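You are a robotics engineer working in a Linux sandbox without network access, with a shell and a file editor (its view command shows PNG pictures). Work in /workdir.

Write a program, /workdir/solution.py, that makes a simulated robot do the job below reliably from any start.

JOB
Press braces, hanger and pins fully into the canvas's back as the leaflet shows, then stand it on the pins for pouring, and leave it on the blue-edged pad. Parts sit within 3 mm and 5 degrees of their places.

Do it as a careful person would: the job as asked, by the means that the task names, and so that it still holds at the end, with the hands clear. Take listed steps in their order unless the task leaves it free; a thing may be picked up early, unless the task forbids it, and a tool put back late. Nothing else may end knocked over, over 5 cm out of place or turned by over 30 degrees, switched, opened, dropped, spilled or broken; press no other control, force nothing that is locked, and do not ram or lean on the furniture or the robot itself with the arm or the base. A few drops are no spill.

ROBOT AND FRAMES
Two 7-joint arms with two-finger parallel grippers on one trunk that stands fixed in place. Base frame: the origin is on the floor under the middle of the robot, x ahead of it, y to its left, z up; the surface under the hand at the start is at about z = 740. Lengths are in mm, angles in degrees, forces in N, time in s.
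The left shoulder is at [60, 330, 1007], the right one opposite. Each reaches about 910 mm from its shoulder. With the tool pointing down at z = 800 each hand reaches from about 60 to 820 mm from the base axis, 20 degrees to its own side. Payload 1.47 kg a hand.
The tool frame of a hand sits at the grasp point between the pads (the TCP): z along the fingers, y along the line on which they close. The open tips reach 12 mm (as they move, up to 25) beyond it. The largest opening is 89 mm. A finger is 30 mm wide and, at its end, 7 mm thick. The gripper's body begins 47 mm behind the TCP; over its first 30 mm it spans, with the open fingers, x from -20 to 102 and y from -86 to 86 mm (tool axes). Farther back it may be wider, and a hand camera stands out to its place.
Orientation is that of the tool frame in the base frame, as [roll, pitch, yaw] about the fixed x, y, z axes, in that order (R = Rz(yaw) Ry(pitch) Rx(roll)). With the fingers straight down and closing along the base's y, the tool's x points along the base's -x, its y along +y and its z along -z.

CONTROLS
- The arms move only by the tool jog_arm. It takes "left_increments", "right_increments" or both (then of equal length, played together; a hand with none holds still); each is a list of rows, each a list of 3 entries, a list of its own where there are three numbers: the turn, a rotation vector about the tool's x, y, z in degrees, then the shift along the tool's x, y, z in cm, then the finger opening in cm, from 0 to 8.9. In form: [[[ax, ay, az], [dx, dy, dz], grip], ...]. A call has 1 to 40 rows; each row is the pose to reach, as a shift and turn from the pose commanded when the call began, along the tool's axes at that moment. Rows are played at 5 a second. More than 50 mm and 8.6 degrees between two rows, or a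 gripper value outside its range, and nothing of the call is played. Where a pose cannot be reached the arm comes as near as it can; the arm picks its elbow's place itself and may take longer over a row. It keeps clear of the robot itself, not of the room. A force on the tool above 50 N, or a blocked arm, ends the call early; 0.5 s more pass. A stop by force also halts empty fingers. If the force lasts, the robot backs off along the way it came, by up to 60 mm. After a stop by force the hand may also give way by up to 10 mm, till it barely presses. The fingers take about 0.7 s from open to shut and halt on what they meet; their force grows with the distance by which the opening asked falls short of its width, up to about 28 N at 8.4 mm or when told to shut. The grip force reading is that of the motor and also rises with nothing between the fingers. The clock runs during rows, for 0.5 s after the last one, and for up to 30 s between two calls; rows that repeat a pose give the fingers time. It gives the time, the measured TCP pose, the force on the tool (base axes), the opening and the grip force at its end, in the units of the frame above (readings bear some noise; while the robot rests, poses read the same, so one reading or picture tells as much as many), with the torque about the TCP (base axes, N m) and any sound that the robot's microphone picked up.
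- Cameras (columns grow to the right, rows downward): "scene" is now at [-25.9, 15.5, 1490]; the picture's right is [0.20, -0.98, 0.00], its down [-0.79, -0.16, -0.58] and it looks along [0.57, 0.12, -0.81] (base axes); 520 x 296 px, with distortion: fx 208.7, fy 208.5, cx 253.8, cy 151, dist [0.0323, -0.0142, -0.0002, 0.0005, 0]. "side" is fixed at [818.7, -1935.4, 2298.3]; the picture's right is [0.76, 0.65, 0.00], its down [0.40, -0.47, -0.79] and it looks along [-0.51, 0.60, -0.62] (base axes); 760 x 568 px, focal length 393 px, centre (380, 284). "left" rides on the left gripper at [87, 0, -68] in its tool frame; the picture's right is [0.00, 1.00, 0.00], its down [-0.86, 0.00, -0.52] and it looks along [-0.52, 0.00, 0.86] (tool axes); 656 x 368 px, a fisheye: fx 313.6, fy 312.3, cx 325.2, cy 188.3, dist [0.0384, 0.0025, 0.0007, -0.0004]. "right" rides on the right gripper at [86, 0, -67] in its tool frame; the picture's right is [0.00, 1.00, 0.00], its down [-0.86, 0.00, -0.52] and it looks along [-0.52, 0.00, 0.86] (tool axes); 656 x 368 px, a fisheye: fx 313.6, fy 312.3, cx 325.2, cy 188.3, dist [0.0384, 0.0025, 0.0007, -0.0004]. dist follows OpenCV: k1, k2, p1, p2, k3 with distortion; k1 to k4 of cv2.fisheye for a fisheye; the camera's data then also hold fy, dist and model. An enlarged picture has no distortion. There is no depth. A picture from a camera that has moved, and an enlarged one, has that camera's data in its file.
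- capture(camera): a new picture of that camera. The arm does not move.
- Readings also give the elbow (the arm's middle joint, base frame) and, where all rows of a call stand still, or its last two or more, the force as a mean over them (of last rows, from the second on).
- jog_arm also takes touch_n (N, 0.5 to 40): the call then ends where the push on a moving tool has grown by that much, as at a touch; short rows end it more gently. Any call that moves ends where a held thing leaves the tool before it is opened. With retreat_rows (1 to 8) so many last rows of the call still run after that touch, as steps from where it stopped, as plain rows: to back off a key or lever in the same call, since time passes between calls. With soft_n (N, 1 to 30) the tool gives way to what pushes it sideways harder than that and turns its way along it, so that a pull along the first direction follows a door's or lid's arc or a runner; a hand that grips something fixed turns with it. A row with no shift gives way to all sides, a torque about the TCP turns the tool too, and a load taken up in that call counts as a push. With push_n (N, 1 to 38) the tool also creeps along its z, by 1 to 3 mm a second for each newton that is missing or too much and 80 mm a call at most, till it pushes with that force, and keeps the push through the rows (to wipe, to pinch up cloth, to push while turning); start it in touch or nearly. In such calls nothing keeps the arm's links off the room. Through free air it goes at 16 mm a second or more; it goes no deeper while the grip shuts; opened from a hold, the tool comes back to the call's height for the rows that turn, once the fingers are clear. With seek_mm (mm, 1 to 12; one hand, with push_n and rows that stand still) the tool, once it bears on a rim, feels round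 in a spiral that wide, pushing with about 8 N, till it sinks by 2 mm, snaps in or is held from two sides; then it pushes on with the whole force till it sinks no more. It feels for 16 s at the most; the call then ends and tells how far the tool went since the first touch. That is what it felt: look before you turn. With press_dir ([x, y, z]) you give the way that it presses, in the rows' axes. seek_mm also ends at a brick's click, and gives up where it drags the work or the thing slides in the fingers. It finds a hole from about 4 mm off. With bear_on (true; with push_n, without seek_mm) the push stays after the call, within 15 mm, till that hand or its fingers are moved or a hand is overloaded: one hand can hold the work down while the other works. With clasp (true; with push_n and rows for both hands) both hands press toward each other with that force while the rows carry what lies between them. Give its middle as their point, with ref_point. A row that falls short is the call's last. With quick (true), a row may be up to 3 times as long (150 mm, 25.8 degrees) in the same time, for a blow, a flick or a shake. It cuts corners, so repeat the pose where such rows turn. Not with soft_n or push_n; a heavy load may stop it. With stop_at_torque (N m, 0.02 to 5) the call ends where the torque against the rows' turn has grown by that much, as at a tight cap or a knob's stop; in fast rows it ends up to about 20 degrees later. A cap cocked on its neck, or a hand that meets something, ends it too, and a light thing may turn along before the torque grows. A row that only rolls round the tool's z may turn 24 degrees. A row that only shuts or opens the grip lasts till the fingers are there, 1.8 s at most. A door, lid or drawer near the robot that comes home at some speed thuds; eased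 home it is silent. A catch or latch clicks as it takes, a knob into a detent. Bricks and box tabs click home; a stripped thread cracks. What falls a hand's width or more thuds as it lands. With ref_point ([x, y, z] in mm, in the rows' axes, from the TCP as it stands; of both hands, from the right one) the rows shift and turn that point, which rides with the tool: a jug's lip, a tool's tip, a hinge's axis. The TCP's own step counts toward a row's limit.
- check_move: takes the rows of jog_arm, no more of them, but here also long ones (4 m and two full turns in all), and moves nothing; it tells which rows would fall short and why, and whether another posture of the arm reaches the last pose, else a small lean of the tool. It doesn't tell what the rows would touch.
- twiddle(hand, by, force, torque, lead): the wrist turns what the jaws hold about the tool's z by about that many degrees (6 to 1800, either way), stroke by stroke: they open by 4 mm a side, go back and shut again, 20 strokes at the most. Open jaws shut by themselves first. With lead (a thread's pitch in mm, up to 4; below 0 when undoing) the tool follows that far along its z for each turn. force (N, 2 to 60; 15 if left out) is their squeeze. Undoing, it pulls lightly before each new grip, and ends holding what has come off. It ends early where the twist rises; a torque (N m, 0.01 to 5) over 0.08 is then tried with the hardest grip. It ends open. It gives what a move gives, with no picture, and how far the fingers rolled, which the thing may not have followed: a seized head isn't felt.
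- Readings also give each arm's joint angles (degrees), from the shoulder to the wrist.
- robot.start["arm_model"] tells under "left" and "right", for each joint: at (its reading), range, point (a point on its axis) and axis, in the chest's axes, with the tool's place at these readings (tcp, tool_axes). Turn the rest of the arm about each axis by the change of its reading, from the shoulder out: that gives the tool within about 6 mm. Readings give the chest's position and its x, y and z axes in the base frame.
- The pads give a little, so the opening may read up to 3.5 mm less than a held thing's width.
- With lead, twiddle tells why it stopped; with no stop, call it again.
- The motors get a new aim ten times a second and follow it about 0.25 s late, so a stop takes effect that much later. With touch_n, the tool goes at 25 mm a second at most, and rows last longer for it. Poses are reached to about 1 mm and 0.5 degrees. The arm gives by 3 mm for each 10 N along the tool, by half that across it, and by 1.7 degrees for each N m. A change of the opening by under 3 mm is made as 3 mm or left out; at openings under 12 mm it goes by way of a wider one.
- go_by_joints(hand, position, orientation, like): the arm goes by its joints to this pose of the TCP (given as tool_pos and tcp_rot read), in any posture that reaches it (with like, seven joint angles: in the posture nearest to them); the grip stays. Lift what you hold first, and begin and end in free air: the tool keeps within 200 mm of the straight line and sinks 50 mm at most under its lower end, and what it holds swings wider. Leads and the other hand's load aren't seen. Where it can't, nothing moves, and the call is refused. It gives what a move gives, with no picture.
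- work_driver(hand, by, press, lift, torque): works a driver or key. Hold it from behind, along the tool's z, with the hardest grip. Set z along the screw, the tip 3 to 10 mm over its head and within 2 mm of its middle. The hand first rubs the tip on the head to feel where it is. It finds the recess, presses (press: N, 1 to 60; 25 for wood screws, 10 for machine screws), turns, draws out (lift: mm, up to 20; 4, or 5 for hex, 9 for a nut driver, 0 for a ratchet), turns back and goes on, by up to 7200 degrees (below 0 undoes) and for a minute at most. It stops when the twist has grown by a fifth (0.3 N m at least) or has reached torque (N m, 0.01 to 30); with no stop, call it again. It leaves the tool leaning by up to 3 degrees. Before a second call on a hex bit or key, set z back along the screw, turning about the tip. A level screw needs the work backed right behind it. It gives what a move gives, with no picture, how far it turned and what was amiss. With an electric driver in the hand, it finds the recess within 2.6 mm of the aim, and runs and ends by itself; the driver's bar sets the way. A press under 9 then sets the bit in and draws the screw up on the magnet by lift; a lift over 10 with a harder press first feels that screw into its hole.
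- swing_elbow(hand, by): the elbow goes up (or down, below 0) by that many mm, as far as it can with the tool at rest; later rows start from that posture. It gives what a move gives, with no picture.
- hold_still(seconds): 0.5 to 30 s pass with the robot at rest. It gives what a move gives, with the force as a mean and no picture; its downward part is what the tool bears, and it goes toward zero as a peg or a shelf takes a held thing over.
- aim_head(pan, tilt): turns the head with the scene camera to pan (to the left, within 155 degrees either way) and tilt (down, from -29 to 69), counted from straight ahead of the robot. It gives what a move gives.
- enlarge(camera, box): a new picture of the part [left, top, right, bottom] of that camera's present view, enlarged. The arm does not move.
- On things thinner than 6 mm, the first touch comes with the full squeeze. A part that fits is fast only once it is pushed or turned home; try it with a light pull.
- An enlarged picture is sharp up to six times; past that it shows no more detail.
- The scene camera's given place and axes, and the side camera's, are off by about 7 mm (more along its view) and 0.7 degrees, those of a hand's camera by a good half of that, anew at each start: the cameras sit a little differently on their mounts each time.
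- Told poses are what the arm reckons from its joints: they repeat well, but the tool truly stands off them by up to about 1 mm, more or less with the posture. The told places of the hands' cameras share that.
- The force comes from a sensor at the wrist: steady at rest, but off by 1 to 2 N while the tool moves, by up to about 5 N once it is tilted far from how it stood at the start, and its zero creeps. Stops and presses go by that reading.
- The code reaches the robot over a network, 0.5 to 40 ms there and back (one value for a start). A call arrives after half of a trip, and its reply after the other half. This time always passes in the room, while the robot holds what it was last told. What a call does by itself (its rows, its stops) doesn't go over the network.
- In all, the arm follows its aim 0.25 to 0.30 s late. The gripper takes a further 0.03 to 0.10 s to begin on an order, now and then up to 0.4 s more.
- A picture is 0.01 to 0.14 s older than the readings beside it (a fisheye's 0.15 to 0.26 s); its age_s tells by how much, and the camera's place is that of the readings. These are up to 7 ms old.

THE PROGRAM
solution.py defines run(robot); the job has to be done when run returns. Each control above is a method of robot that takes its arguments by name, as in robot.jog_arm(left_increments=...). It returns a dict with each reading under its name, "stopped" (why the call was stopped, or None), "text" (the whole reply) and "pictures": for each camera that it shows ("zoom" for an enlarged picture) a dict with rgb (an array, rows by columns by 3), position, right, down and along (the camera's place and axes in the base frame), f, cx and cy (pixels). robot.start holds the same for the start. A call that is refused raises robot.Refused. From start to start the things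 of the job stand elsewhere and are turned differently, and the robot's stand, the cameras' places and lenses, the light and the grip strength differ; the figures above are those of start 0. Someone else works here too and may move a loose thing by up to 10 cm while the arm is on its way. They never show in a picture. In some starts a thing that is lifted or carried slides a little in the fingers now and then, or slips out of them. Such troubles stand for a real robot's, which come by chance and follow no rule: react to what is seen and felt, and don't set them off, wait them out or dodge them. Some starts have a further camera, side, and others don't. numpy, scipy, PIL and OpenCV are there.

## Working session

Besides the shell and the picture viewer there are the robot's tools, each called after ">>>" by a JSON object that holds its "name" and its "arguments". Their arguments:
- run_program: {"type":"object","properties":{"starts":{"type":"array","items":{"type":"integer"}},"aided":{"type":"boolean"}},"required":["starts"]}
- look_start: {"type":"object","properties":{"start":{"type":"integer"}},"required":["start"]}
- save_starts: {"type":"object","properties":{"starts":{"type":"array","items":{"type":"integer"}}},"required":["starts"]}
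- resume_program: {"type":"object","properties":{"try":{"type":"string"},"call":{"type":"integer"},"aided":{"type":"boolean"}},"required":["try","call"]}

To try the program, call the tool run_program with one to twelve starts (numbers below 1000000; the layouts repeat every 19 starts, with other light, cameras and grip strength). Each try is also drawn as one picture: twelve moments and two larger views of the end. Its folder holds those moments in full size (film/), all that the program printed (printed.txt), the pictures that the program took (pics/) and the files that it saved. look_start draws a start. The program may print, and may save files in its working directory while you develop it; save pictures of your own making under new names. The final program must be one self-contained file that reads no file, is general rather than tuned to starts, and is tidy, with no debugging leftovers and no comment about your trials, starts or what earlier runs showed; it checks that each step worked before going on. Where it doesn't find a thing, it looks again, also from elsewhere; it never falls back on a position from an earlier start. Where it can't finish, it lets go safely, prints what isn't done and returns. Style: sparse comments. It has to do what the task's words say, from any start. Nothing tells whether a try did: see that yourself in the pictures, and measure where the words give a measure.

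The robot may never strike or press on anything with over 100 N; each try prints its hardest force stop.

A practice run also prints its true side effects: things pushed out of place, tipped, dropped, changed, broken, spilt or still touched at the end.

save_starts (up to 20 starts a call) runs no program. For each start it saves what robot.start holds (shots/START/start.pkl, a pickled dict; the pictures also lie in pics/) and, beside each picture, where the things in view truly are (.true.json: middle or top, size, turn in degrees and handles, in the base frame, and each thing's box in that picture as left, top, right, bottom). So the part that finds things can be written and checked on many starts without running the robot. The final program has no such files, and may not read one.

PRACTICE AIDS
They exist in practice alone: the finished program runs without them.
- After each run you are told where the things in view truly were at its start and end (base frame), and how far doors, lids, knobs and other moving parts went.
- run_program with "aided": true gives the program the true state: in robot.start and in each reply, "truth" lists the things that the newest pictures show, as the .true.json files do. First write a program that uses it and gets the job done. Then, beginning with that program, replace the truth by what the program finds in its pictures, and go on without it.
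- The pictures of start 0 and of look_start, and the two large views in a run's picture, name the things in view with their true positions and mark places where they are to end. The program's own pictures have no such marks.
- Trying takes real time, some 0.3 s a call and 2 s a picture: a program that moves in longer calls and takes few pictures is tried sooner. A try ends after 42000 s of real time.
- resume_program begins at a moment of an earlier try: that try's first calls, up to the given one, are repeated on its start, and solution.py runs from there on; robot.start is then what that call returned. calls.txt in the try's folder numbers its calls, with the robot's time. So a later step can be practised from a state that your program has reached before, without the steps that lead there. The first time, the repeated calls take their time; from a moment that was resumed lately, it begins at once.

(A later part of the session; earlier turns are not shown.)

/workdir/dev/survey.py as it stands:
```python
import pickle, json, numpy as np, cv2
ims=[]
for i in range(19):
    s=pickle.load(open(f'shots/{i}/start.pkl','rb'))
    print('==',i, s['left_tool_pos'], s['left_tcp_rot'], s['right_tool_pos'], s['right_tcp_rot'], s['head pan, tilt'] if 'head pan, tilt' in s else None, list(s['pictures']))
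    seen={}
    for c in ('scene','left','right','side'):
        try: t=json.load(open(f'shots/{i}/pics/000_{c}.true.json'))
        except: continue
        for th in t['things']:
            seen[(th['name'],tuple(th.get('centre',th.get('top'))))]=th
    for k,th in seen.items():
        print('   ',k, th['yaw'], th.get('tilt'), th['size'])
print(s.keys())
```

```bash
cd /workdir && cat dev/geo.py && cat dev/m.py && ls dev runs shots/0 shots/0/pics && cat shots/0/pics/000_scene.true.json | head -c 5000
```

```text
import sys, glob, json, numpy as np, cv2
sys.path.insert(0,'dev')
from core0 import *
class View:
    def __init__(s,f):
        d=json.load(open(f[:-4]+'.json')); s.rgb=cv2.imread(f)[:,:,::-1].copy(); s.name=f
        s.C0=np.array(d['position']); M=np.array([d['right'],d['down'],d['along']]).T
        u,_,vt=np.linalg.svd(M); s.R0=u@vt; s.f=d['f']; s.c=np.array([d['cx'],d['cy']])-0.5; s.fix(np.zeros(6))
    def fix(s,e):
        s.C=s.C0+s.R0@e[:3]; s.R=s.R0@Rot.from_rotvec(e[3:],degrees=True).as_matrix(); return s
    def proj(s,P):
        q=(np.asarray(P,float)-s.C)@s.R; return q[...,:2]/q[...,2:]*s.f+s.c
    def hit(s,uv,z):
        uv=np.asarray(uv,float); d=np.concatenate([(uv-s.c)/s.f,np.ones(uv.shape[:-1]+(1,))],-1)@s.R.T
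        return s.C+d*((z-s.C[2])/d[...,2:])
    def ortho(s,c,half,res,R=np.eye(3)):
        hx,hy=(half,half) if np.isscalar(half) else half
        gx=np.arange(-hx,hx+1e-6,res); gy=np.arange(-hy,hy+1e-6,res)
        X,Y=np.meshgrid(gx,gy); P=np.array(c)+np.stack([X,Y,0*X],-1)@R.T
        uv=s.proj(P).astype(np.float32); return cv2.remap(s.rgb,uv[...,0],uv[...,1],cv2.INTER_CUBIC)
def ring(v,P,search=10):
    res=0.2; im=v.ortho(P,search+7,res)[...,0].astype(np.float32)
    g=np.arange(-7,7.01,res); r=np.hypot(*np.meshgrid(g,g)); T=cv2.GaussianBlur(1-((r>3.6)&(r<4.9)).astype(np.float32),(0,0),2)
    m=cv2.matchTemplate(im,T,cv2.TM_CCOEFF_NORMED); _,sc,_,loc=cv2.minMaxLoc(m)
    if sc<0.55 or im.min()==0: return None
    x,y=loc; 
    if not(0<x<m.shape[1]-1 and 0<y<m.shape[0]-1): return None
    dx=0.5*(m[y,x-1]-m[y,x+1])/(m[y,x-1]-2*m[y,x]+m[y,x+1]); dy=0.5*(m[y-1,x]-m[y+1,x])/(m[y-1,x]-2*m[y,x]+m[y+1,x])
    return v.proj(np.array(P)+[(x+dx)*res-search,(y+dy)*res-search,0]),sc
if __name__=='__main__':
    fs=sorted(glob.glob('runs/004_start1/pics/*zoom.png'))[:20]
    V=[View(f) for f in fs]
    def model(a,b,h,k): return np.array([[a,b,0],[-a,b,0],[-a,-b,0],[a,-b,0],[h,k,0],[-h,k,0]])
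    obs=[]
    for i,v in enumerate(V):
        for j,m in enumerate(model(158,119.5,19,126)):
            o=ring(v,np.array([490,149,758])+rz(69)@m)
            if o is not None: obs.append((i,j,o[0])); 
    print(len(obs),[sum(o[0]==i for o in obs) for i in range(len(V))])
    def res(x):
        for v in V: v.fix(x[:6])
        M=np.array([x[6],x[7],x[13]])+model(*x[9:13])@rz(x[8]).T
        return np.concatenate([(V[i].hit(uv,x[13])-M[j])[:2] for i,j,uv in obs])
    x=np.r_[np.zeros(6),490,149,69,158,119.5,19,126,758]
    s=least_squares(res,x,loss='soft_l1',f_scale=0.5); print(np.round(s.x,2)); r=res(s.x).reshape(-1,2)
    for i in range(len(V)):
        k=[n for n,o in enumerate(obs) if o[0]==i]
        if k: print(i,np.round(r[k].mean(0),2),np.round(r[k].std(0),2))
    np.save('dev/cal4.npy',s.x)
import sys, cv2, numpy as np
out=sys.argv[1]; cols=int(sys.argv[2]); W=int(sys.argv[3]); ims=[]
for f in sys.argv[4:]:
    rot=f.endswith(':r'); f=f[:-2] if rot else f
    im=cv2.imread(f)
    if rot: im=im[::-1,::-1].copy()
    s=W/im.shape[1]; im=cv2.resize(im,None,fx=s,fy=s,interpolation=cv2.INTER_AREA if s<1 else cv2.INTER_CUBIC)
    cv2.putText(im,f.split('/')[-1][:-4],(3,14),0,0.45,(0,255,255),1); ims.append(im)
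H=max(i.shape[0] for i in ims)
ims=[cv2.copyMakeBorder(i,0,H-i.shape[0],0,W-i.shape[1],0) for i in ims]
while len(ims)%cols: ims.append(np.zeros_like(ims[0]))
cv2.imwrite(out,np.vstack([np.hstack(ims[k:k+cols]) for k in range(0,len(ims),cols)]))
dev:
a.png
build.py
cal4.npy
core0.py
exp_survey.py
geo.py
geo2.py
kin.py
left_a.png
left_b.png
lib0.py
m.py
mont.py
right_a.png
right_b.png
scene_a.png
scene_b.png
sol.py
survey.py
t1.py
t2.py
trace.py

runs:
002_start0
003_start1
004_start1
005_start1
006_start10
007_start12
007_start13
007_start14
007_start16
007_start18
007_start3
007_start5
007_start8

shots/0:
pics
start.pkl

shots/0/pics:
000_left.json
000_left.png
000_left.true.json
000_right.json
000_right.png
000_right.true.json
000_scene.json
000_scene.png
000_scene.true.json
000_side.json
000_side.png
000_side.true.json
{"time_s": 0.0, "things": [{"name": "blue-edged pad", "top": [555.0, 170.0, 740.0], "size": [480.0, 390.0], "yaw": -90.0}, {"name": "pouring canvas", "centre": [537.0, 176.0, 749.0], "size": [356.0, 279.0, 18.0], "yaw": 12.0, "tilt": 0, "foot_top_z": [740.0, 758.0], "box": [209, 110, 278, 174]}, {"name": "long brace", "centre": [556.0, 511.0, 765.0], "size": [307.0, 25.0, 10.0], "yaw": 17.0, "tilt": 0, "foot_top_z": [760.0, 770.0], "box": [167, 99, 182, 149]}, {"name": "short brace", "centre": [572.0, 457.0, 765.0], "size": [25.0, 230.0, 10.0], "yaw": -73.0, "tilt": 0, "foot_top_z": [760.0, 770.0], "box": [182, 104, 192, 141]}, {"name": "sawtooth hanger", "centre": [658.0, -286.0, 746.0], "size": [49.0, 12.0, 16.0], "yaw": 73.0, "tilt": 90, "foot_top_z": [740.0, 752.0]}, {"name": "red push pin", "centre": [465.0, -203.0, 750.0], "size": [23.0, 23.0, 43.0], "yaw": -89.0, "tilt": 85, "foot_top_z": [732.0, 768.0], "box": [327, 163, 333, 172]}, {"name": "red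 push pin", "centre": [653.0, -155.0, 750.0], "size": [23.0, 23.0, 43.0], "yaw": -53.0, "tilt": 86, "foot_top_z": [734.0, 765.0], "box": [314, 126, 322, 132]}, {"name": "red push pin", "centre": [625.0, -220.0, 750.0], "size": [23.0, 23.0, 43.0], "yaw": -75.0, "tilt": 86, "foot_top_z": [734.0, 765.0], "box": [330, 133, 337, 141]}, {"name": "red push pin", "centre": [493.0, -286.0, 750.0], "size": [23.0, 23.0, 43.0], "yaw": -97.0, "tilt": 86, "foot_top_z": [737.0, 763.0], "box": [345, 160, 356, 167]}, {"name": "pin block", "centre": [548.0, -138.0, 750.0], "size": [110.0, 180.0, 20.0], "yaw": -97.0, "tilt": 0, "foot_top_z": [740.0, 760.0], "box": [298, 129, 330, 169]}, {"name": "brace rest", "centre": [564.0, 484.0, 750.0], "size": [110.0, 220.0, 20.0], "yaw": -73.0, "tilt": 0, "foot_top_z": [740.0, 760.0], "box": [167, 108, 196, 144]}, {"name": "leaflet", "centre": [884.0, 271.0, 873.0], "size": [420.0, 193.0, 265.0], "yaw": -85.0, "tilt": 0, "foot_top_z": [740.0, 1005.0], "box": [199, 32, 286, 103]}]}
```

View /workdir/start0/pics/000_scene.png

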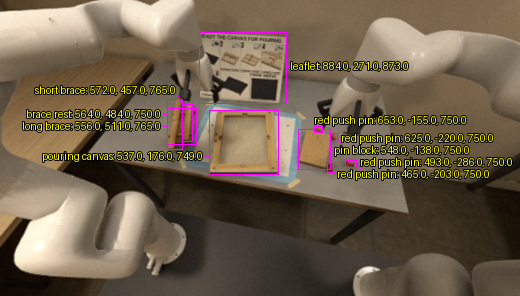

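```bash
cd /workdir && ls runs/007_start3/pics runs/003_start1/pics | grep png | head -80; python3 dev/m.py dev/a.png 3 520 $(ls runs/007_start3/pics/*zoom.png)
```

```text
000_left.png
000_right.png
000_scene.png
000_side.png
001_zoom.png
002_zoom.png
003_zoom.png
004_zoom.png
005_zoom.png
007_left.png
008_zoom.png
009_zoom.png
010_zoom.png
011_zoom.png
014_zoom.png
016_zoom.png
018_zoom.png
021_zoom.png
023_zoom.png
026_zoom.png
000_left.png
000_right.png
000_scene.png
000_side.png
010_zoom.png
016_zoom.png
017_zoom.png
021_zoom.png
028_zoom.png
029_zoom.png
030_zoom.png
034_zoom.png
040_zoom.png
```

View /workdir/dev/a.png

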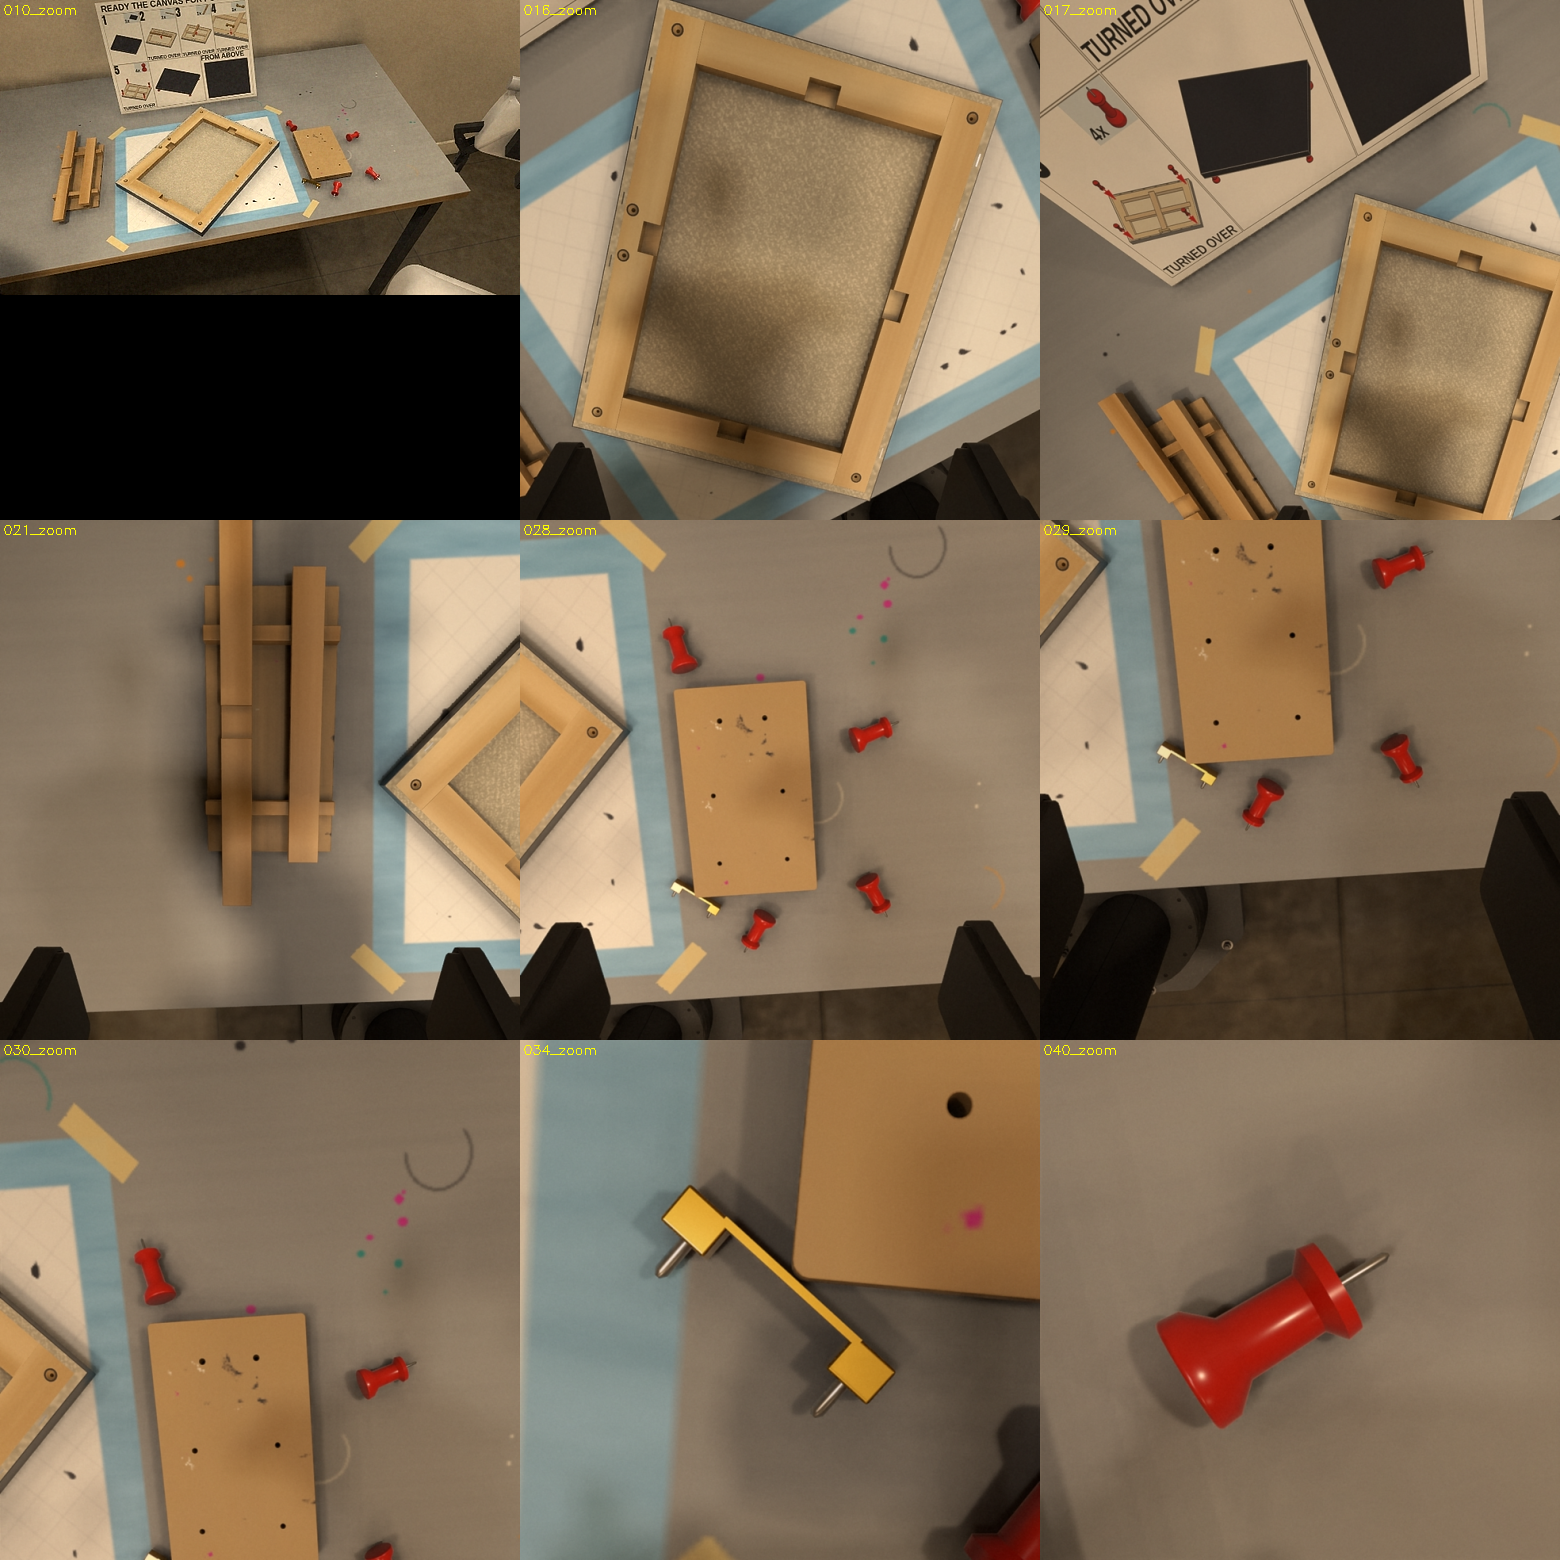

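```bash
cd /workdir && python3 dev/survey.py | cut -c1-330
```

```text
== 0 [476.2, 299.7, 1018.4] [-179.9, 0.0, -179.9] [437.0, -153.3, 1022.4] [180.0, 0.0, 180.0] [11.6, 54.2] ['scene', 'right', 'left', 'side']
    ('blue-edged pad', (555.0, 170.0, 740.0)) -90.0 None [480.0, 390.0]
    ('pouring canvas', (537.0, 176.0, 749.0)) 12.0 0 [356.0, 279.0, 18.0]
    ('long brace', (556.0, 511.0, 765.0)) 17.0 0 [307.0, 25.0, 10.0]
    ('short brace', (572.0, 457.0, 765.0)) -73.0 0 [25.0, 230.0, 10.0]
    ('sawtooth hanger', (658.0, -286.0, 746.0)) 73.0 90 [49.0, 12.0, 16.0]
    ('red push pin', (465.0, -203.0, 750.0)) -89.0 85 [23.0, 23.0, 43.0]
    ('red push pin', (653.0, -155.0, 750.0)) -53.0 86 [23.0, 23.0, 43.0]
    ('red push pin', (625.0, -220.0, 750.0)) -75.0 86 [23.0, 23.0, 43.0]
    ('red push pin', (493.0, -286.0, 750.0)) -97.0 86 [23.0, 23.0, 43.0]
    ('pin block', (548.0, -138.0, 750.0)) -97.0 0 [110.0, 180.0, 20.0]
    ('brace rest', (564.0, 484.0, 750.0)) -73.0 0 [110.0, 220.0, 20.0]
    ('leaflet', (884.0, 271.0, 873.0)) -85.0 0 [420.0, 193.0, 265.0]
== 1 [376.3, 269.1, 1079.7] [180.0, -0.1, -179.9] [611.8, -216.3, 980.0] [179.9, 0.1, -180.0] [9.5, 55.5] ['scene', 'right', 'left', 'side']
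    ('blue-edged pad', (505.0, 120.0, 740.0)) -90.0 None [480.0, 390.0]
    ('pouring canvas', (490.0, 149.0, 749.0)) 69.0 0 [356.0, 279.0, 18.0]
    ('long brace', (554.0, 501.0, 765.0)) -19.0 0 [307.0, 25.0, 10.0]
    ('short brace', (536.0, 448.0, 765.0)) -109.0 0 [25.0, 230.0, 10.0]
    ('sawtooth hanger', (444.0, -145.0, 746.0)) -94.0 90 [49.0, 12.0, 16.0]
    ('red push pin', (328.0, -235.0, 750.0)) -178.0 86 [23.0, 23.0, 43.0]
    ('red push pin', (375.0, -187.0, 750.0)) -22.0 86 [23.0, 23.0, 43.0]
    ('red push pin', (712.0, -161.0, 750.0)) -145.0 86 [23.0, 23.0, 43.0]
    ('red push pin', (511.0, -283.0, 750.0)) -94.0 86 [23.0, 23.0, 43.0]
    ('pin block', (606.0, -149.0, 750.0)) -97.0 0 [110.0, 180.0, 20.0]
    ('brace rest', (545.0, 475.0, 750.0)) -109.0 0 [110.0, 220.0, 20.0]
    ('leaflet', (821.0, 145.0, 873.0)) -90.0 0 [420.0, 193.0, 265.0]
== 2 [446.2, 123.1, 988.1] [180.0, 0.0, -180.0] [386.3, -255.8, 1080.1] [-180.0, 0.1, 180.0] [-2.9, 56.7] ['scene', 'right', 'left', 'side']
    ('blue-edged pad', (505.0, 20.0, 740.0)) -90.0 None [480.0, 390.0]
    ('pouring canvas', (497.0, 17.0, 749.0)) -6.0 0 [356.0, 279.0, 18.0]
    ('long brace', (413.0, 376.0, 765.0)) 1.0 0 [307.0, 25.0, 10.0]
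    ('short brace', (414.0, 320.0, 765.0)) -89.0 0 [25.0, 230.0, 10.0]
    ('sawtooth hanger', (634.0, -292.0, 746.0)) -119.0 90 [49.0, 12.0, 16.0]
    ('red push pin', (591.0, -378.0, 750.0)) -71.0 86 [23.0, 23.0, 43.0]
    ('red push pin', (337.0, -270.0, 750.0)) -157.0 86 [23.0, 23.0, 43.0]
    ('red push pin', (535.0, -386.0, 750.0)) -62.0 86 [23.0, 23.0, 43.0]
    ('red push pin', (441.0, -428.0, 750.0)) -139.0 86 [23.0, 23.0, 43.0]
    ('brace rest', (414.0, 348.0, 750.0)) -89.0 0 [110.0, 220.0, 20.0]
    ('pin block', (480.0, -295.0, 750.0)) -90.0 0 [110.0, 180.0, 20.0]
    ('leaflet', (832.0, 23.0, 873.0)) -88.0 0 [420.0, 193.0, 265.0]
== 3 [387.4, 56.5, 1058.1] [-179.9, 0.1, -180.0] [386.0, -254.8, 1080.0] [-179.9, 0.1, -180.0] [-11.6, 53.1] ['scene', 'right', 'left', 'side']
    ('blue-edged pad', (655.0, -30.0, 740.0)) -90.0 None [480.0, 390.0]
    ('pouring canvas', (664.0, -20.0, 749.0)) -45.0 0 [356.0, 279.0, 18.0]
    ('long brace', (694.0, 327.0, 765.0)) -2.0 0 [307.0, 25.0, 10.0]
    ('short brace', (691.0, 271.0, 765.0)) -92.0 0 [25.0, 230.0, 10.0]
    ('sawtooth hanger', (534.0, -286.0, 746.0)) 54.0 90 [49.0, 12.0, 16.0]
    ('red push pin', (676.0, -459.0, 750.0)) -143.0 86 [23.0, 23.0, 43.0]
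    ('red push pin', (758.0, -295.0, 750.0)) -60.0 86 [23.0, 23.0, 43.0]
    ('red push pin', (498.0, -340.0, 750.0)) -139.0 86 [23.0, 23.0, 43.0]
    ('red push pin', (525.0, -455.0, 750.0)) -153.0 86 [23.0, 23.0, 43.0]
    ('pin block', (630.0, -345.0, 750.0)) -90.0 0 [110.0, 180.0, 20.0]
== 4 [414.6, 205.4, 1064.1] [-180.0, 0.0, 179.9] [442.7, -135.3, 1003.9] [-180.0, 0.0, 179.9] [6.9, 51.5] ['scene', 'right', 'left', 'side']
    ('blue-edged pad', (655.0, 120.0, 740.0)) -90.0 None [480.0, 390.0]
    ('pouring canvas', (647.0, 158.0, 749.0)) -95.0 0 [356.0, 279.0, 18.0]
    ('long brace', (595.0, 469.0, 765.0)) 4.0 0 [307.0, 25.0, 10.0]
    ('short brace', (599.0, 413.0, 765.0)) -86.0 0 [25.0, 230.0, 10.0]
    ('sawtooth hanger', (487.0, -200.0, 746.0)) -164.0 90 [49.0, 12.0, 16.0]
    ('red push pin', (715.0, -93.0, 757.0)) 80.0 107 [23.0, 23.0, 43.0]
    ('red push pin', (597.0, -309.0, 750.0)) -35.0 86 [23.0, 23.0, 43.0]
    ('red push pin', (791.0, -179.0, 750.0)) -103.0 86 [23.0, 23.0, 43.0]
    ('red push pin', (507.0, -294.0, 750.0)) -161.0 86 [23.0, 23.0, 43.0]
    ('pin block', (625.0, -159.0, 750.0)) -90.0 0 [110.0, 180.0, 20.0]
    ('brace rest', (597.0, 441.0, 750.0)) -86.0 0 [110.0, 220.0, 20.0]
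== 5 [456.8, 301.2, 994.8] [180.0, 0.0, -179.9] [434.5, -159.0, 1039.1] [180.0, 0.0, -180.0] [10.1, 51.1] ['scene', 'right', 'left', 'side']
    ('blue-edged pad', (655.0, 170.0, 740.0)) -90.0 None [480.0, 390.0]
    ('pouring canvas', (699.0, 174.0, 749.0)) -90.0 0 [356.0, 279.0, 18.0]
    ('long brace', (648.0, 516.0, 765.0)) 15.0 0 [307.0, 25.0, 10.0]
    ('short brace', (663.0, 462.0, 765.0)) -75.0 0 [25.0, 230.0, 10.0]
    ('sawtooth hanger', (738.0, -289.0, 746.0)) -80.0 90 [49.0, 12.0, 16.0]
    ('red push pin', (548.0, -229.0, 750.0)) 141.0 86 [23.0, 23.0, 43.0]
    ('red push pin', (758.0, -79.0, 750.0)) 31.0 86 [23.0, 23.0, 43.0]
    ('red push pin', (580.0, -221.0, 750.0)) -123.0 86 [23.0, 23.0, 43.0]
    ('red push pin', (621.0, -255.0, 750.0)) -33.0 86 [23.0, 23.0, 43.0]
    ('pin block', (630.0, -145.0, 750.0)) -90.0 0 [110.0, 180.0, 20.0]
    ('brace rest', (656.0, 489.0, 750.0)) -75.0 0 [110.0, 220.0, 20.0]
== 6 [490.9, 210.3, 999.8] [-179.9, 0.1, -180.0] [568.1, -284.4, 979.8] [-180.0, 0.1, 180.0] [15.0, 47.0] ['scene', 'right', 'left', 'side']
    ('blue-edged pad', (705.0, 70.0, 740.0)) -90.0 None [480.0, 390.0]
    ('pouring canvas', (665.0, 78.0, 749.0)) 93.0 0 [356.0, 279.0, 18.0]
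    ('long brace', (656.0, 422.0, 765.0)) -2.0 0 [307.0, 25.0, 10.0]
    ('short brace', (654.0, 366.0, 765.0)) -92.0 0 [25.0, 230.0, 10.0]
    ('sawtooth hanger', (810.0, -212.0, 746.0)) 138.0 90 [49.0, 12.0, 16.0]
    ('red push pin', (527.0, -307.0, 750.0)) -163.0 86 [23.0, 23.0, 43.0]
    ('red push pin', (650.0, -161.0, 750.0)) 79.0 85 [23.0, 23.0, 43.0]
    ('red push pin', (593.0, -332.0, 750.0)) -85.0 86 [23.0, 23.0, 43.0]
    ('red push pin', (572.0, -243.0, 750.0)) -151.0 86 [23.0, 23.0, 43.0]
    ('pin block', (677.0, -234.0, 750.0)) -93.0 0 [110.0, 180.0, 20.0]
    ('brace rest', (655.0, 394.0, 750.0)) -92.0 0 [110.0, 220.0, 20.0]
== 7 [447.9, 115.4, 1001.6] [-180.0, 0.0, -180.0] [386.1, -255.8, 1080.5] [180.0, 0.2, 180.0] [-7.2, 49.9] ['scene', 'right', 'left', 'side']
    ('blue-edged pad', (655.0, -30.0, 740.0)) -90.0 None [480.0, 390.0]
    ('pouring canvas', (677.0, 31.0, 749.0)) 179.0 0 [356.0, 279.0, 18.0]
    ('long brace', (633.0, 290.0, 765.0)) 3.0 0 [307.0, 25.0, 10.0]
    ('short brace', (636.0, 234.0, 765.0)) -87.0 0 [25.0, 230.0, 10.0]
    ('sawtooth hanger', (683.0, -508.0, 746.0)) -43.0 90 [49.0, 12.0, 16.0]
    ('red push pin', (521.0, -414.0, 750.0)) -178.0 86 [23.0, 23.0, 43.0]
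    ('red push pin', (648.0, -354.0, 750.0)) -170.0 86 [23.0, 23.0, 43.0]
    ('red push pin', (767.0, -302.0, 750.0)) -118.0 86 [23.0, 23.0, 43.0]
    ('red push pin', (659.0, -390.0, 750.0)) -51.0 86 [23.0, 23.0, 43.0]
    ('brace rest', (634.0, 262.0, 750.0)) -87.0 0 [110.0, 220.0, 20.0]
    ('pin block', (548.0, -329.0, 750.0)) -90.0 0 [110.0, 180.0, 20.0]
== 8 [440.3, 292.3, 1031.1] [180.0, 0.0, 180.0] [502.6, -80.6, 1073.7] [179.9, 0.0, -179.9] [10.4, 52.7] ['scene', 'right', 'left', 'side']
    ('blue-edged pad', (605.0, 170.0, 740.0)) -90.0 None [480.0, 390.0]
    ('pouring canvas', (604.0, 154.0, 749.0)) 105.0 0 [356.0, 279.0, 18.0]
    ('long brace', (558.0, 543.0, 765.0)) -22.0 0 [307.0, 25.0, 10.0]
    ('short brace', (537.0, 491.0, 765.0)) -112.0 0 [25.0, 230.0, 10.0]
    ('sawtooth hanger', (629.0, -116.0, 746.0)) -38.0 90 [49.0, 12.0, 16.0]
    ('red push pin', (719.0, -131.0, 750.0)) 77.0 86 [23.0, 23.0, 43.0]
    ('red push pin', (592.0, -199.0, 757.0)) -3.0 107 [23.0, 23.0, 43.0]
    ('red push pin', (475.0, -239.0, 750.0)) -113.0 86 [23.0, 23.0, 43.0]
    ('red push pin', (418.0, -257.0, 750.0)) -177.0 86 [23.0, 23.0, 43.0]
    ('pin block', (490.0, -148.0, 750.0)) -91.0 0 [110.0, 180.0, 20.0]
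    ('brace rest', (548.0, 517.0, 750.0)) -112.0 0 [110.0, 220.0, 20.0]
== 9 [430.9, 168.4, 1012.4] [180.0, 0.0, -180.0] [378.6, -266.0, 1080.4] [179.7, 0.0, -179.9] [-6.2, 56.2] ['scene', 'right', 'left', 'side']
    ('blue-edged pad', (505.0, 20.0, 740.0)) -90.0 None [480.0, 390.0]
    ('pouring canvas', (497.0, 46.0, 749.0)) 97.0 0 [356.0, 279.0, 18.0]
    ('long brace', (550.0, 371.0, 765.0)) -13.0 0 [307.0, 25.0, 10.0]
    ('short brace', (538.0, 316.0, 765.0)) -103.0 0 [25.0, 230.0, 10.0]
    ('sawtooth hanger', (340.0, -419.0, 746.0)) -1.0 90 [49.0, 12.0, 16.0]
    ('red push pin', (590.0, -350.0, 750.0)) -176.0 86 [23.0, 23.0, 43.0]
    ('red push pin', (628.0, -291.0, 750.0)) -139.0 86 [23.0, 23.0, 43.0]
    ('red push pin', (369.0, -319.0, 750.0)) 178.0 85 [23.0, 23.0, 43.0]
    ('red push pin', (421.0, -427.0, 750.0)) -91.0 86 [23.0, 23.0, 43.0]
    ('brace rest', (544.0, 344.0, 750.0)) -103.0 0 [110.0, 220.0, 20.0]
    ('pin block', (480.0, -295.0, 750.0)) -90.0 0 [110.0, 180.0, 20.0]
    ('leaflet', (792.0, 77.0, 873.0)) -90.0 0 [420.0, 193.0, 265.0]
== 10 [450.9, 103.8, 1030.2] [180.0, 0.0, -180.0] [540.9, -307.1, 983.6] [-180.0, 0.1, 180.0] [-3.7, 47.8] ['scene', 'right', 'left', 'side']
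    ('blue-edged pad', (705.0, -30.0, 740.0)) -90.0 None [480.0, 390.0]
    ('pouring canvas', (692.0, 13.0, 749.0)) -93.0 0 [356.0, 279.0, 18.0]
    ('long brace', (643.0, 341.0, 765.0)) -8.0 0 [307.0, 25.0, 10.0]
    ('short brace', (635.0, 286.0, 765.0)) -98.0 0 [25.0, 230.0, 10.0]
    ('sawtooth hanger', (559.0, -430.0, 746.0)) -57.0 90 [49.0, 12.0, 16.0]
    ('red push pin', (821.0, -363.0, 750.0)) -32.0 86 [23.0, 23.0, 43.0]
    ('red push pin', (655.0, -488.0, 750.0)) -24.0 86 [23.0, 23.0, 43.0]
    ('red push pin', (779.0, -418.0, 750.0)) -5.0 86 [23.0, 23.0, 43.0]
    ('red push pin', (549.0, -325.0, 750.0)) -151.0 86 [23.0, 23.0, 43.0]
    ('pin block', (692.0, -334.0, 750.0)) -99.0 0 [110.0, 180.0, 20.0]
    ('brace rest', (639.0, 313.0, 750.0)) -98.0 0 [110.0, 220.0, 20.0]
== 11 [412.9, 210.5, 1053.6] [180.0, 0.0, -179.8] [425.4, -181.4, 1017.2] [-180.0, -0.1, -179.9] [10.5, 56.1] ['scene', 'right', 'left', 'side']
    ('blue-edged pad', (505.0, 120.0, 740.0)) -90.0 None [480.0, 390.0]
    ('pouring canvas', (539.0, 105.0, 749.0)) 176.0 0 [356.0, 279.0, 18.0]
    ('long brace', (571.0, 474.0, 765.0)) 3.0 0 [307.0, 25.0, 10.0]
    ('short brace', (574.0, 418.0, 765.0)) -87.0 0 [25.0, 230.0, 10.0]
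    ('sawtooth hanger', (338.0, -288.0, 746.0)) 26.0 90 [49.0, 12.0, 16.0]
    ('red push pin', (402.0, -287.0, 750.0)) -93.0 86 [23.0, 23.0, 43.0]
    ('red push pin', (517.0, -167.0, 770.0)) 50.0 0 [23.0, 23.0, 43.0]
    ('red push pin', (544.0, -270.0, 750.0)) -118.0 86 [23.0, 23.0, 43.0]
    ('red push pin', (523.0, -286.0, 750.0)) -56.0 86 [23.0, 23.0, 43.0]
    ('pin block', (480.0, -195.0, 750.0)) -90.0 0 [110.0, 180.0, 20.0]
    ('brace rest', (572.0, 446.0, 750.0)) -87.0 0 [110.0, 220.0, 20.0]
== 12 [440.2, 143.2, 1001.2] [-180.0, 0.0, -180.0] [581.1, -263.4, 974.2] [-179.9, 0.0, -180.0] [-1.8, 53.0] ['scene', 'right', 'left', 'side']
    ('blue-edged pad', (605.0, 20.0, 740.0)) -90.0 None [480.0, 390.0]
    ('pouring canvas', (641.0, 31.0, 749.0)) -105.0 0 [356.0, 279.0, 18.0]
    ('long brace', (692.0, 359.0, 765.0)) -1.0 0 [307.0, 25.0, 10.0]
    ('short brace', (692.0, 303.0, 765.0)) -91.0 0 [25.0, 230.0, 10.0]
    ('sawtooth hanger', (467.0, -253.0, 746.0)) 110.0 90 [49.0, 12.0, 16.0]
    ('red push pin', (466.0, -315.0, 750.0)) -177.0 86 [23.0, 23.0, 43.0]
    ('red push pin', (653.0, -430.0, 750.0)) -87.0 86 [23.0, 23.0, 43.0]
    ('red push pin', (421.0, -385.0, 750.0)) -173.0 86 [23.0, 23.0, 43.0]
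    ('red push pin', (534.0, -401.0, 756.0)) -98.0 105 [23.0, 23.0, 43.0]
    ('pin block', (569.0, -338.0, 750.0)) -104.0 0 [110.0, 180.0, 20.0]
    ('brace rest', (692.0, 331.0, 750.0)) -91.0 0 [110.0, 220.0, 20.0]
== 13 [379.3, 265.7, 1060.3] [179.9, 0.0, -180.0] [492.8, -184.7, 976.2] [-180.0, 0.0, 179.9] [15.2, 54.4] ['scene', 'right', 'left', 'side']
    ('blue-edged pad', (605.0, 120.0, 740.0)) -90.0 None [480.0, 390.0]
    ('pouring canvas', (594.0, 154.0, 749.0)) -91.0 0 [356.0, 279.0, 18.0]
    ('long brace', (581.0, 501.0, 765.0)) 5.0 0 [307.0, 25.0, 10.0]
    ('short brace', (586.0, 445.0, 765.0)) -85.0 0 [25.0, 230.0, 10.0]
    ('sawtooth hanger', (712.0, -190.0, 746.0)) 86.0 90 [49.0, 12.0, 16.0]
    ('red push pin', (441.0, -162.0, 750.0)) -126.0 86 [23.0, 23.0, 43.0]
    ('red push pin', (623.0, -98.0, 750.0)) -73.0 86 [23.0, 23.0, 43.0]
    ('red push pin', (437.0, -195.0, 750.0)) -162.0 86 [23.0, 23.0, 43.0]
    ('red push pin', (605.0, -224.0, 770.0)) 170.0 0 [23.0, 23.0, 43.0]
    ('pin block', (590.0, -169.0, 750.0)) -85.0 0 [110.0, 180.0, 20.0]
    ('brace rest', (583.0, 473.0, 750.0)) -85.0 0 [110.0, 220.0, 20.0]
    ('leaflet', (885.0, -18.0, 873.0)) -81.0 0 [420.0, 193.0, 265.0]
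== 14 [458.2, 273.2, 990.9] [-180.0, 0.0, 179.9] [435.1, -157.4, 1057.2] [180.0, 0.1, -180.0] [9.6, 55.3] ['scene', 'right', 'left', 'side']
    ('blue-edged pad', (505.0, 120.0, 740.0)) -90.0 None [480.0, 390.0]
    ('pouring canvas', (521.0, 140.0, 749.0)) 16.0 0 [356.0, 279.0, 18.0]
    ('long brace', (472.0, 482.0, 765.0)) 4.0 0 [307.0, 25.0, 10.0]
    ('short brace', (476.0, 426.0, 765.0)) -86.0 0 [25.0, 230.0, 10.0]
    ('sawtooth hanger', (321.0, -138.0, 746.0)) 1.0 90 [49.0, 12.0, 16.0]
    ('red push pin', (652.0, -170.0, 750.0)) -13.0 86 [23.0, 23.0, 43.0]
    ('red push pin', (337.0, -216.0, 750.0)) -136.0 86 [23.0, 23.0, 43.0]
    ('red push pin', (579.0, -168.0, 770.0)) 122.0 4 [23.0, 23.0, 43.0]
    ('red push pin', (567.0, -296.0, 757.0)) -81.0 105 [23.0, 23.0, 43.0]
    ('brace rest', (474.0, 454.0, 750.0)) -86.0 0 [110.0, 220.0, 20.0]
    ('pin block', (518.0, -211.0, 750.0)) -104.0 0 [110.0, 180.0, 20.0]
    ('leaflet', (852.0, 123.0, 873.0)) -91.0 0 [420.0, 193.0, 265.0]
== 15 [459.4, 58.5, 972.2] [179.9, 0.1, -179.9] [433.3, -311.9, 1028.7] [-180.0, 0.0, -179.9] [-6.8, 54.4] ['scene', 'right', 'left', 'side']
    ('blue-edged pad', (555.0, -30.0, 740.0)) -90.0 None [480.0, 390.0]
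    ('pouring canvas', (565.0, 9.0, 749.0)) -85.0 0 [356.0, 279.0, 18.0]
    ('long brace', (620.0, 323.0, 765.0)) 5.0 0 [307.0, 25.0, 10.0]
    ('short brace', (625.0, 267.0, 765.0)) -85.0 0 [25.0, 230.0, 10.0]
    ('sawtooth hanger', (575.0, -391.0, 746.0)) 91.0 90 [49.0, 12.0, 16.0]
    ('red push pin', (471.0, -458.0, 750.0)) -96.0 86 [23.0, 23.0, 43.0]
    ('red push pin', (675.0, -317.0, 750.0)) -169.0 86 [23.0, 23.0, 43.0]
    ('red push pin', (361.0, -226.0, 750.0)) 111.0 86 [23.0, 23.0, 43.0]
    ('red push pin', (407.0, -432.0, 750.0)) -156.0 86 [23.0, 23.0, 43.0]
    ('pin block', (445.0, -299.0, 750.0)) -91.0 0 [110.0, 180.0, 20.0]
    ('brace rest', (623.0, 295.0, 750.0)) -85.0 0 [110.0, 220.0, 20.0]
== 16 [433.0, 163.7, 1064.2] [-180.0, 0.0, -179.9] [405.6, -221.7, 1058.1] [-179.7, 0.1, -179.9] [4.4, 52.9] ['scene', 'right', 'left', 'side']
    ('blue-edged pad', (555.0, 20.0, 740.0)) -90.0 None [480.0, 390.0]
    ('pouring canvas', (582.0, 75.0, 749.0)) -94.0 0 [356.0, 279.0, 18.0]
    ('long brace', (496.0, 398.0, 765.0)) 12.0 0 [307.0, 25.0, 10.0]
    ('short brace', (507.0, 343.0, 765.0)) -78.0 0 [25.0, 230.0, 10.0]
    ('sawtooth hanger', (776.0, -264.0, 746.0)) -3.0 90 [49.0, 12.0, 16.0]
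    ('red push pin', (557.0, -363.0, 750.0)) 109.0 86 [23.0, 23.0, 43.0]
    ('red push pin', (438.0, -310.0, 770.0)) -1.0 4 [23.0, 23.0, 43.0]
    ('red push pin', (401.0, -302.0, 750.0)) 73.0 86 [23.0, 23.0, 43.0]
    ('red push pin', (651.0, -244.0, 750.0)) 150.0 86 [23.0, 23.0, 43.0]
    ('pin block', (530.0, -295.0, 750.0)) -90.0 0 [110.0, 180.0, 20.0]
    ('brace rest', (501.0, 370.0, 750.0)) -78.0 0 [110.0, 220.0, 20.0]
== 17 [428.1, 175.4, 1053.6] [179.9, -0.1, 180.0] [437.4, -150.7, 1043.2] [-180.0, -0.1, -180.0] [4.1, 52.6] ['scene', 'right', 'left', 'side']
    ('blue-edged pad', (605.0, 120.0, 740.0)) -90.0 None [480.0, 390.0]
    ('pouring canvas', (618.0, 134.0, 749.0)) -171.0 0 [356.0, 279.0, 18.0]
    ('long brace', (601.0, 486.0, 765.0)) -18.0 0 [307.0, 25.0, 10.0]
    ('short brace', (583.0, 433.0, 765.0)) -108.0 0 [25.0, 230.0, 10.0]
    ('sawtooth hanger', (785.0, -250.0, 746.0)) 113.0 90 [49.0, 12.0, 16.0]
    ('red push pin', (450.0, -319.0, 750.0)) 172.0 86 [23.0, 23.0, 43.0]
    ('red push pin', (440.0, -219.0, 750.0)) 146.0 86 [23.0, 23.0, 43.0]
    ('red push pin', (588.0, -281.0, 750.0)) -84.0 86 [23.0, 23.0, 43.0]
    ('red push pin', (417.0, -143.0, 750.0)) -109.0 86 [23.0, 23.0, 43.0]
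    ('pin block', (580.0, -195.0, 750.0)) -90.0 0 [110.0, 180.0, 20.0]
== 18 [442.4, 133.9, 990.4] [-179.9, 0.0, -179.9] [409.1, -307.4, 1066.5] [-180.0, 0.0, -179.9] [2.9, 54.9] ['scene', 'right', 'left', 'side']
    ('blue-edged pad', (505.0, 20.0, 740.0)) -90.0 None [480.0, 390.0]
    ('pouring canvas', (526.0, -2.0, 749.0)) 14.0 0 [356.0, 279.0, 18.0]
    ('long brace', (490.0, 399.0, 765.0)) -22.0 0 [307.0, 25.0, 10.0]
    ('short brace', (468.0, 347.0, 765.0)) -112.0 0 [25.0, 230.0, 10.0]
    ('sawtooth hanger', (666.0, -235.0, 746.0)) -43.0 90 [49.0, 12.0, 16.0]
    ('red push pin', (361.0, -269.0, 750.0)) 109.0 86 [23.0, 23.0, 43.0]
    ('red push pin', (534.0, -381.0, 750.0)) -92.0 86 [23.0, 23.0, 43.0]
    ('red push pin', (504.0, -430.0, 750.0)) -35.0 86 [23.0, 23.0, 43.0]
    ('red push pin', (366.0, -322.0, 750.0)) 85.0 86 [23.0, 23.0, 43.0]
    ('pin block', (480.0, -295.0, 750.0)) -90.0 0 [110.0, 180.0, 20.0]
    ('brace rest', (479.0, 373.0, 750.0)) -112.0 0 [110.0, 220.0, 20.0]
    ('leaflet', (848.0, 7.0, 873.0)) -89.0 0 [420.0, 193.0, 265.0]
dict_keys(['stopped', 'text', 'clock', 'left_tool_pos', 'left_tcp_rot', 'left_force', 'left_torque', 'left_finger_gap', 'left_gripper_force', 'left_joint angles', 'left_elbow', 'right_tool_pos', 'right_tcp_rot', 'right_force', 'right_torque', 'right_finger_gap', 'right_gripper_force', 'right_joint angles', 'right_elbow', 'chest 
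```

```bash
cd /workdir && python3 dev/m.py dev/a.png 3 560 runs/003_start1/pics/00[1-5]_zoom.png runs/003_start1/pics/008_zoom.png; ls runs/007_start3; cat runs/007_start3/log.txt | head -50 | cut -c1-220
```

```text
calls.txt
film
film.png
log.txt
pics
printed.txt
solution.py
  #1 2s go_ l [418.1, 315.3, 1040.1] [179.8, -0.1, -72.7] F [-0.4, -0.2, 0.0] g 88.90 q [-2, -23, 3, 128, 2, 76, -72]   
  #2 4s go_ l [299.5, 499.5, 1007.3] [-180.0, 0.1, 35.2] F [0.2, 0.2, -0.1] g 88.90 q [-39, -37, 3, 143, 2, 74, -2]   
  #3 5s jog l [299.5, 500.7, 1006.2] [-179.9, 0.1, 35.0] F [0.2, 0.0, 0.0] g 88.90 q [-39, -36, 3, 143, 2, 74, -2]   
  #4 7s go_ r [369.5, -341.4, 1079.3] [177.6, 0.5, 109.9] F [-0.2, 0.1, -0.1] g 88.90 q [35, -40, -26, 130, -16, 85, -94]   
  #5 8s go_ r [344.4, -419.7, 1053.8] [178.1, -1.2, 38.3] F [-0.1, 0.3, 0.0] g 88.90 q [-2, -39, -11, 136, -7, 80, -48]   
  #6 10s go_ r [300.1, -500.4, 1007.4] [-179.9, -0.1, -35.1] F [-0.2, -0.1, 0.2] g 88.90 q [-39, -37, 3, 143, 2, 74, -2]   
  #7 11s jog r [300.4, -499.1, 1006.2] [-180.0, -0.1, -34.8] F [-0.1, 0.3, 0.4] g 88.90 q [-39, -37, 3, 143, 2, 74, -2]   
  #9 pic {'camera': 'scene', 'box': [130, 50, 390, 198]}
  #10 14s go_ l [528.9, 353.4, 1050.7] [-177.2, -10.2, 1.8] F [0.2, -0.4, -0.2] g 88.90 q [-9, -10, 6, 117, -2, 63, 0]   
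  #11 15s go_ l [614.1, 7.8, 1043.9] [-179.8, -20.6, -30.0] F [-0.2, -1.2, 0.5] g 88.90 q [20, 17, 12, 91, -5, 53, 3]   
  #12 17s jog l [616.7, 8.6, 1044.3] [179.7, -21.4, -30.1] F [0.3, -0.3, 0.5] g 88.90 q [20, 16, 12, 91, -4, 51, 2]   
  #14 pic {'camera': 'left', 'box': [178, 0, 477, 285]}
  #15 pic {'camera': 'left', 'box': [60, 0, 431, 115]}
  #16 20s jog l [598.6, 311.9, 1056.1] [179.8, -21.4, -2.3] F [0.8, -0.9, -0.5] g 88.90 q [4, -4, -2, 115, 0, 48, -1]   
  #18 pic {'camera': 'left', 'box': [206, 0, 444, 306]}
  #19 22s go_ l [299.6, 500.1, 1007.4] [179.8, -0.2, 35.1] F [0.3, 0.3, 0.1] g 88.90 q [-30, -37, -4, 143, -3, 74, 2]   
  #20 23s jog l [299.6, 500.1, 1006.4] [-179.9, 0.0, 34.9] F [0.3, 0.0, -0.2] g 88.90 q [-30, -37, -4, 143, -3, 74, 2]   
  #21 25s go_ r [599.3, -365.7, 1034.9] [179.9, -20.7, -4.0] F [-0.2, 0.0, 0.4] g 88.90 q [-7, -3, 3, 116, 0, 46, 0]   
  #22 25s jog r [598.3, -366.3, 1036.7] [179.9, -21.5, -3.5] F [-0.1, 0.1, 0.8] g 88.90 q [-7, -4, 3, 117, 0, 45, -1]   
  #24 pic {'camera': 'right', 'box': [172, 0, 479, 318]}
  #25 pic {'camera': 'right', 'box': [197, 97, 464, 364]}
  #26 pic {'camera': 'right', 'box': [186, 0, 452, 172]}
  #27 28s go_ r [477.5, -291.5, 869.9] [179.9, -20.9, 5.0] F [0.4, 0.0, 1.1] g 88.90 q [4, -11, 1, 155, 0, 15, 0]   
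  #28 29s jog r [477.4, -291.4, 852.2] [-179.7, -21.3, 5.4] F [-0.1, 0.2, 1.0] g 88.90 q [5, -8, 0, 156, 2, 10, -2]   
  #30 pic {'camera': 'right', 'box': [256, 64, 397, 204]}
  #31 31s jog r [477.5, -291.1, 870.2] [-179.8, -21.4, 5.4] F [-0.5, 0.2, 1.3] g 88.90 q [5, -11, 0, 155, 1, 14, -1]   
  #32 33s go_ r [621.2, -446.1, 870.4] [-179.9, -21.2, -11.9] F [-0.2, -0.2, 0.8] g 88.90 q [-9, 15, -3, 123, 2, 21, -1]   
  #33 34s jog r [620.4, -448.6, 855.8] [-179.9, -21.2, -11.9] F [-0.4, 0.3, 1.0] g 88.90 q [-9, 17, -2, 124, 2, 18, -2]   
  #35 pic {'camera': 'right', 'box': [253, 63, 394, 204]}
```

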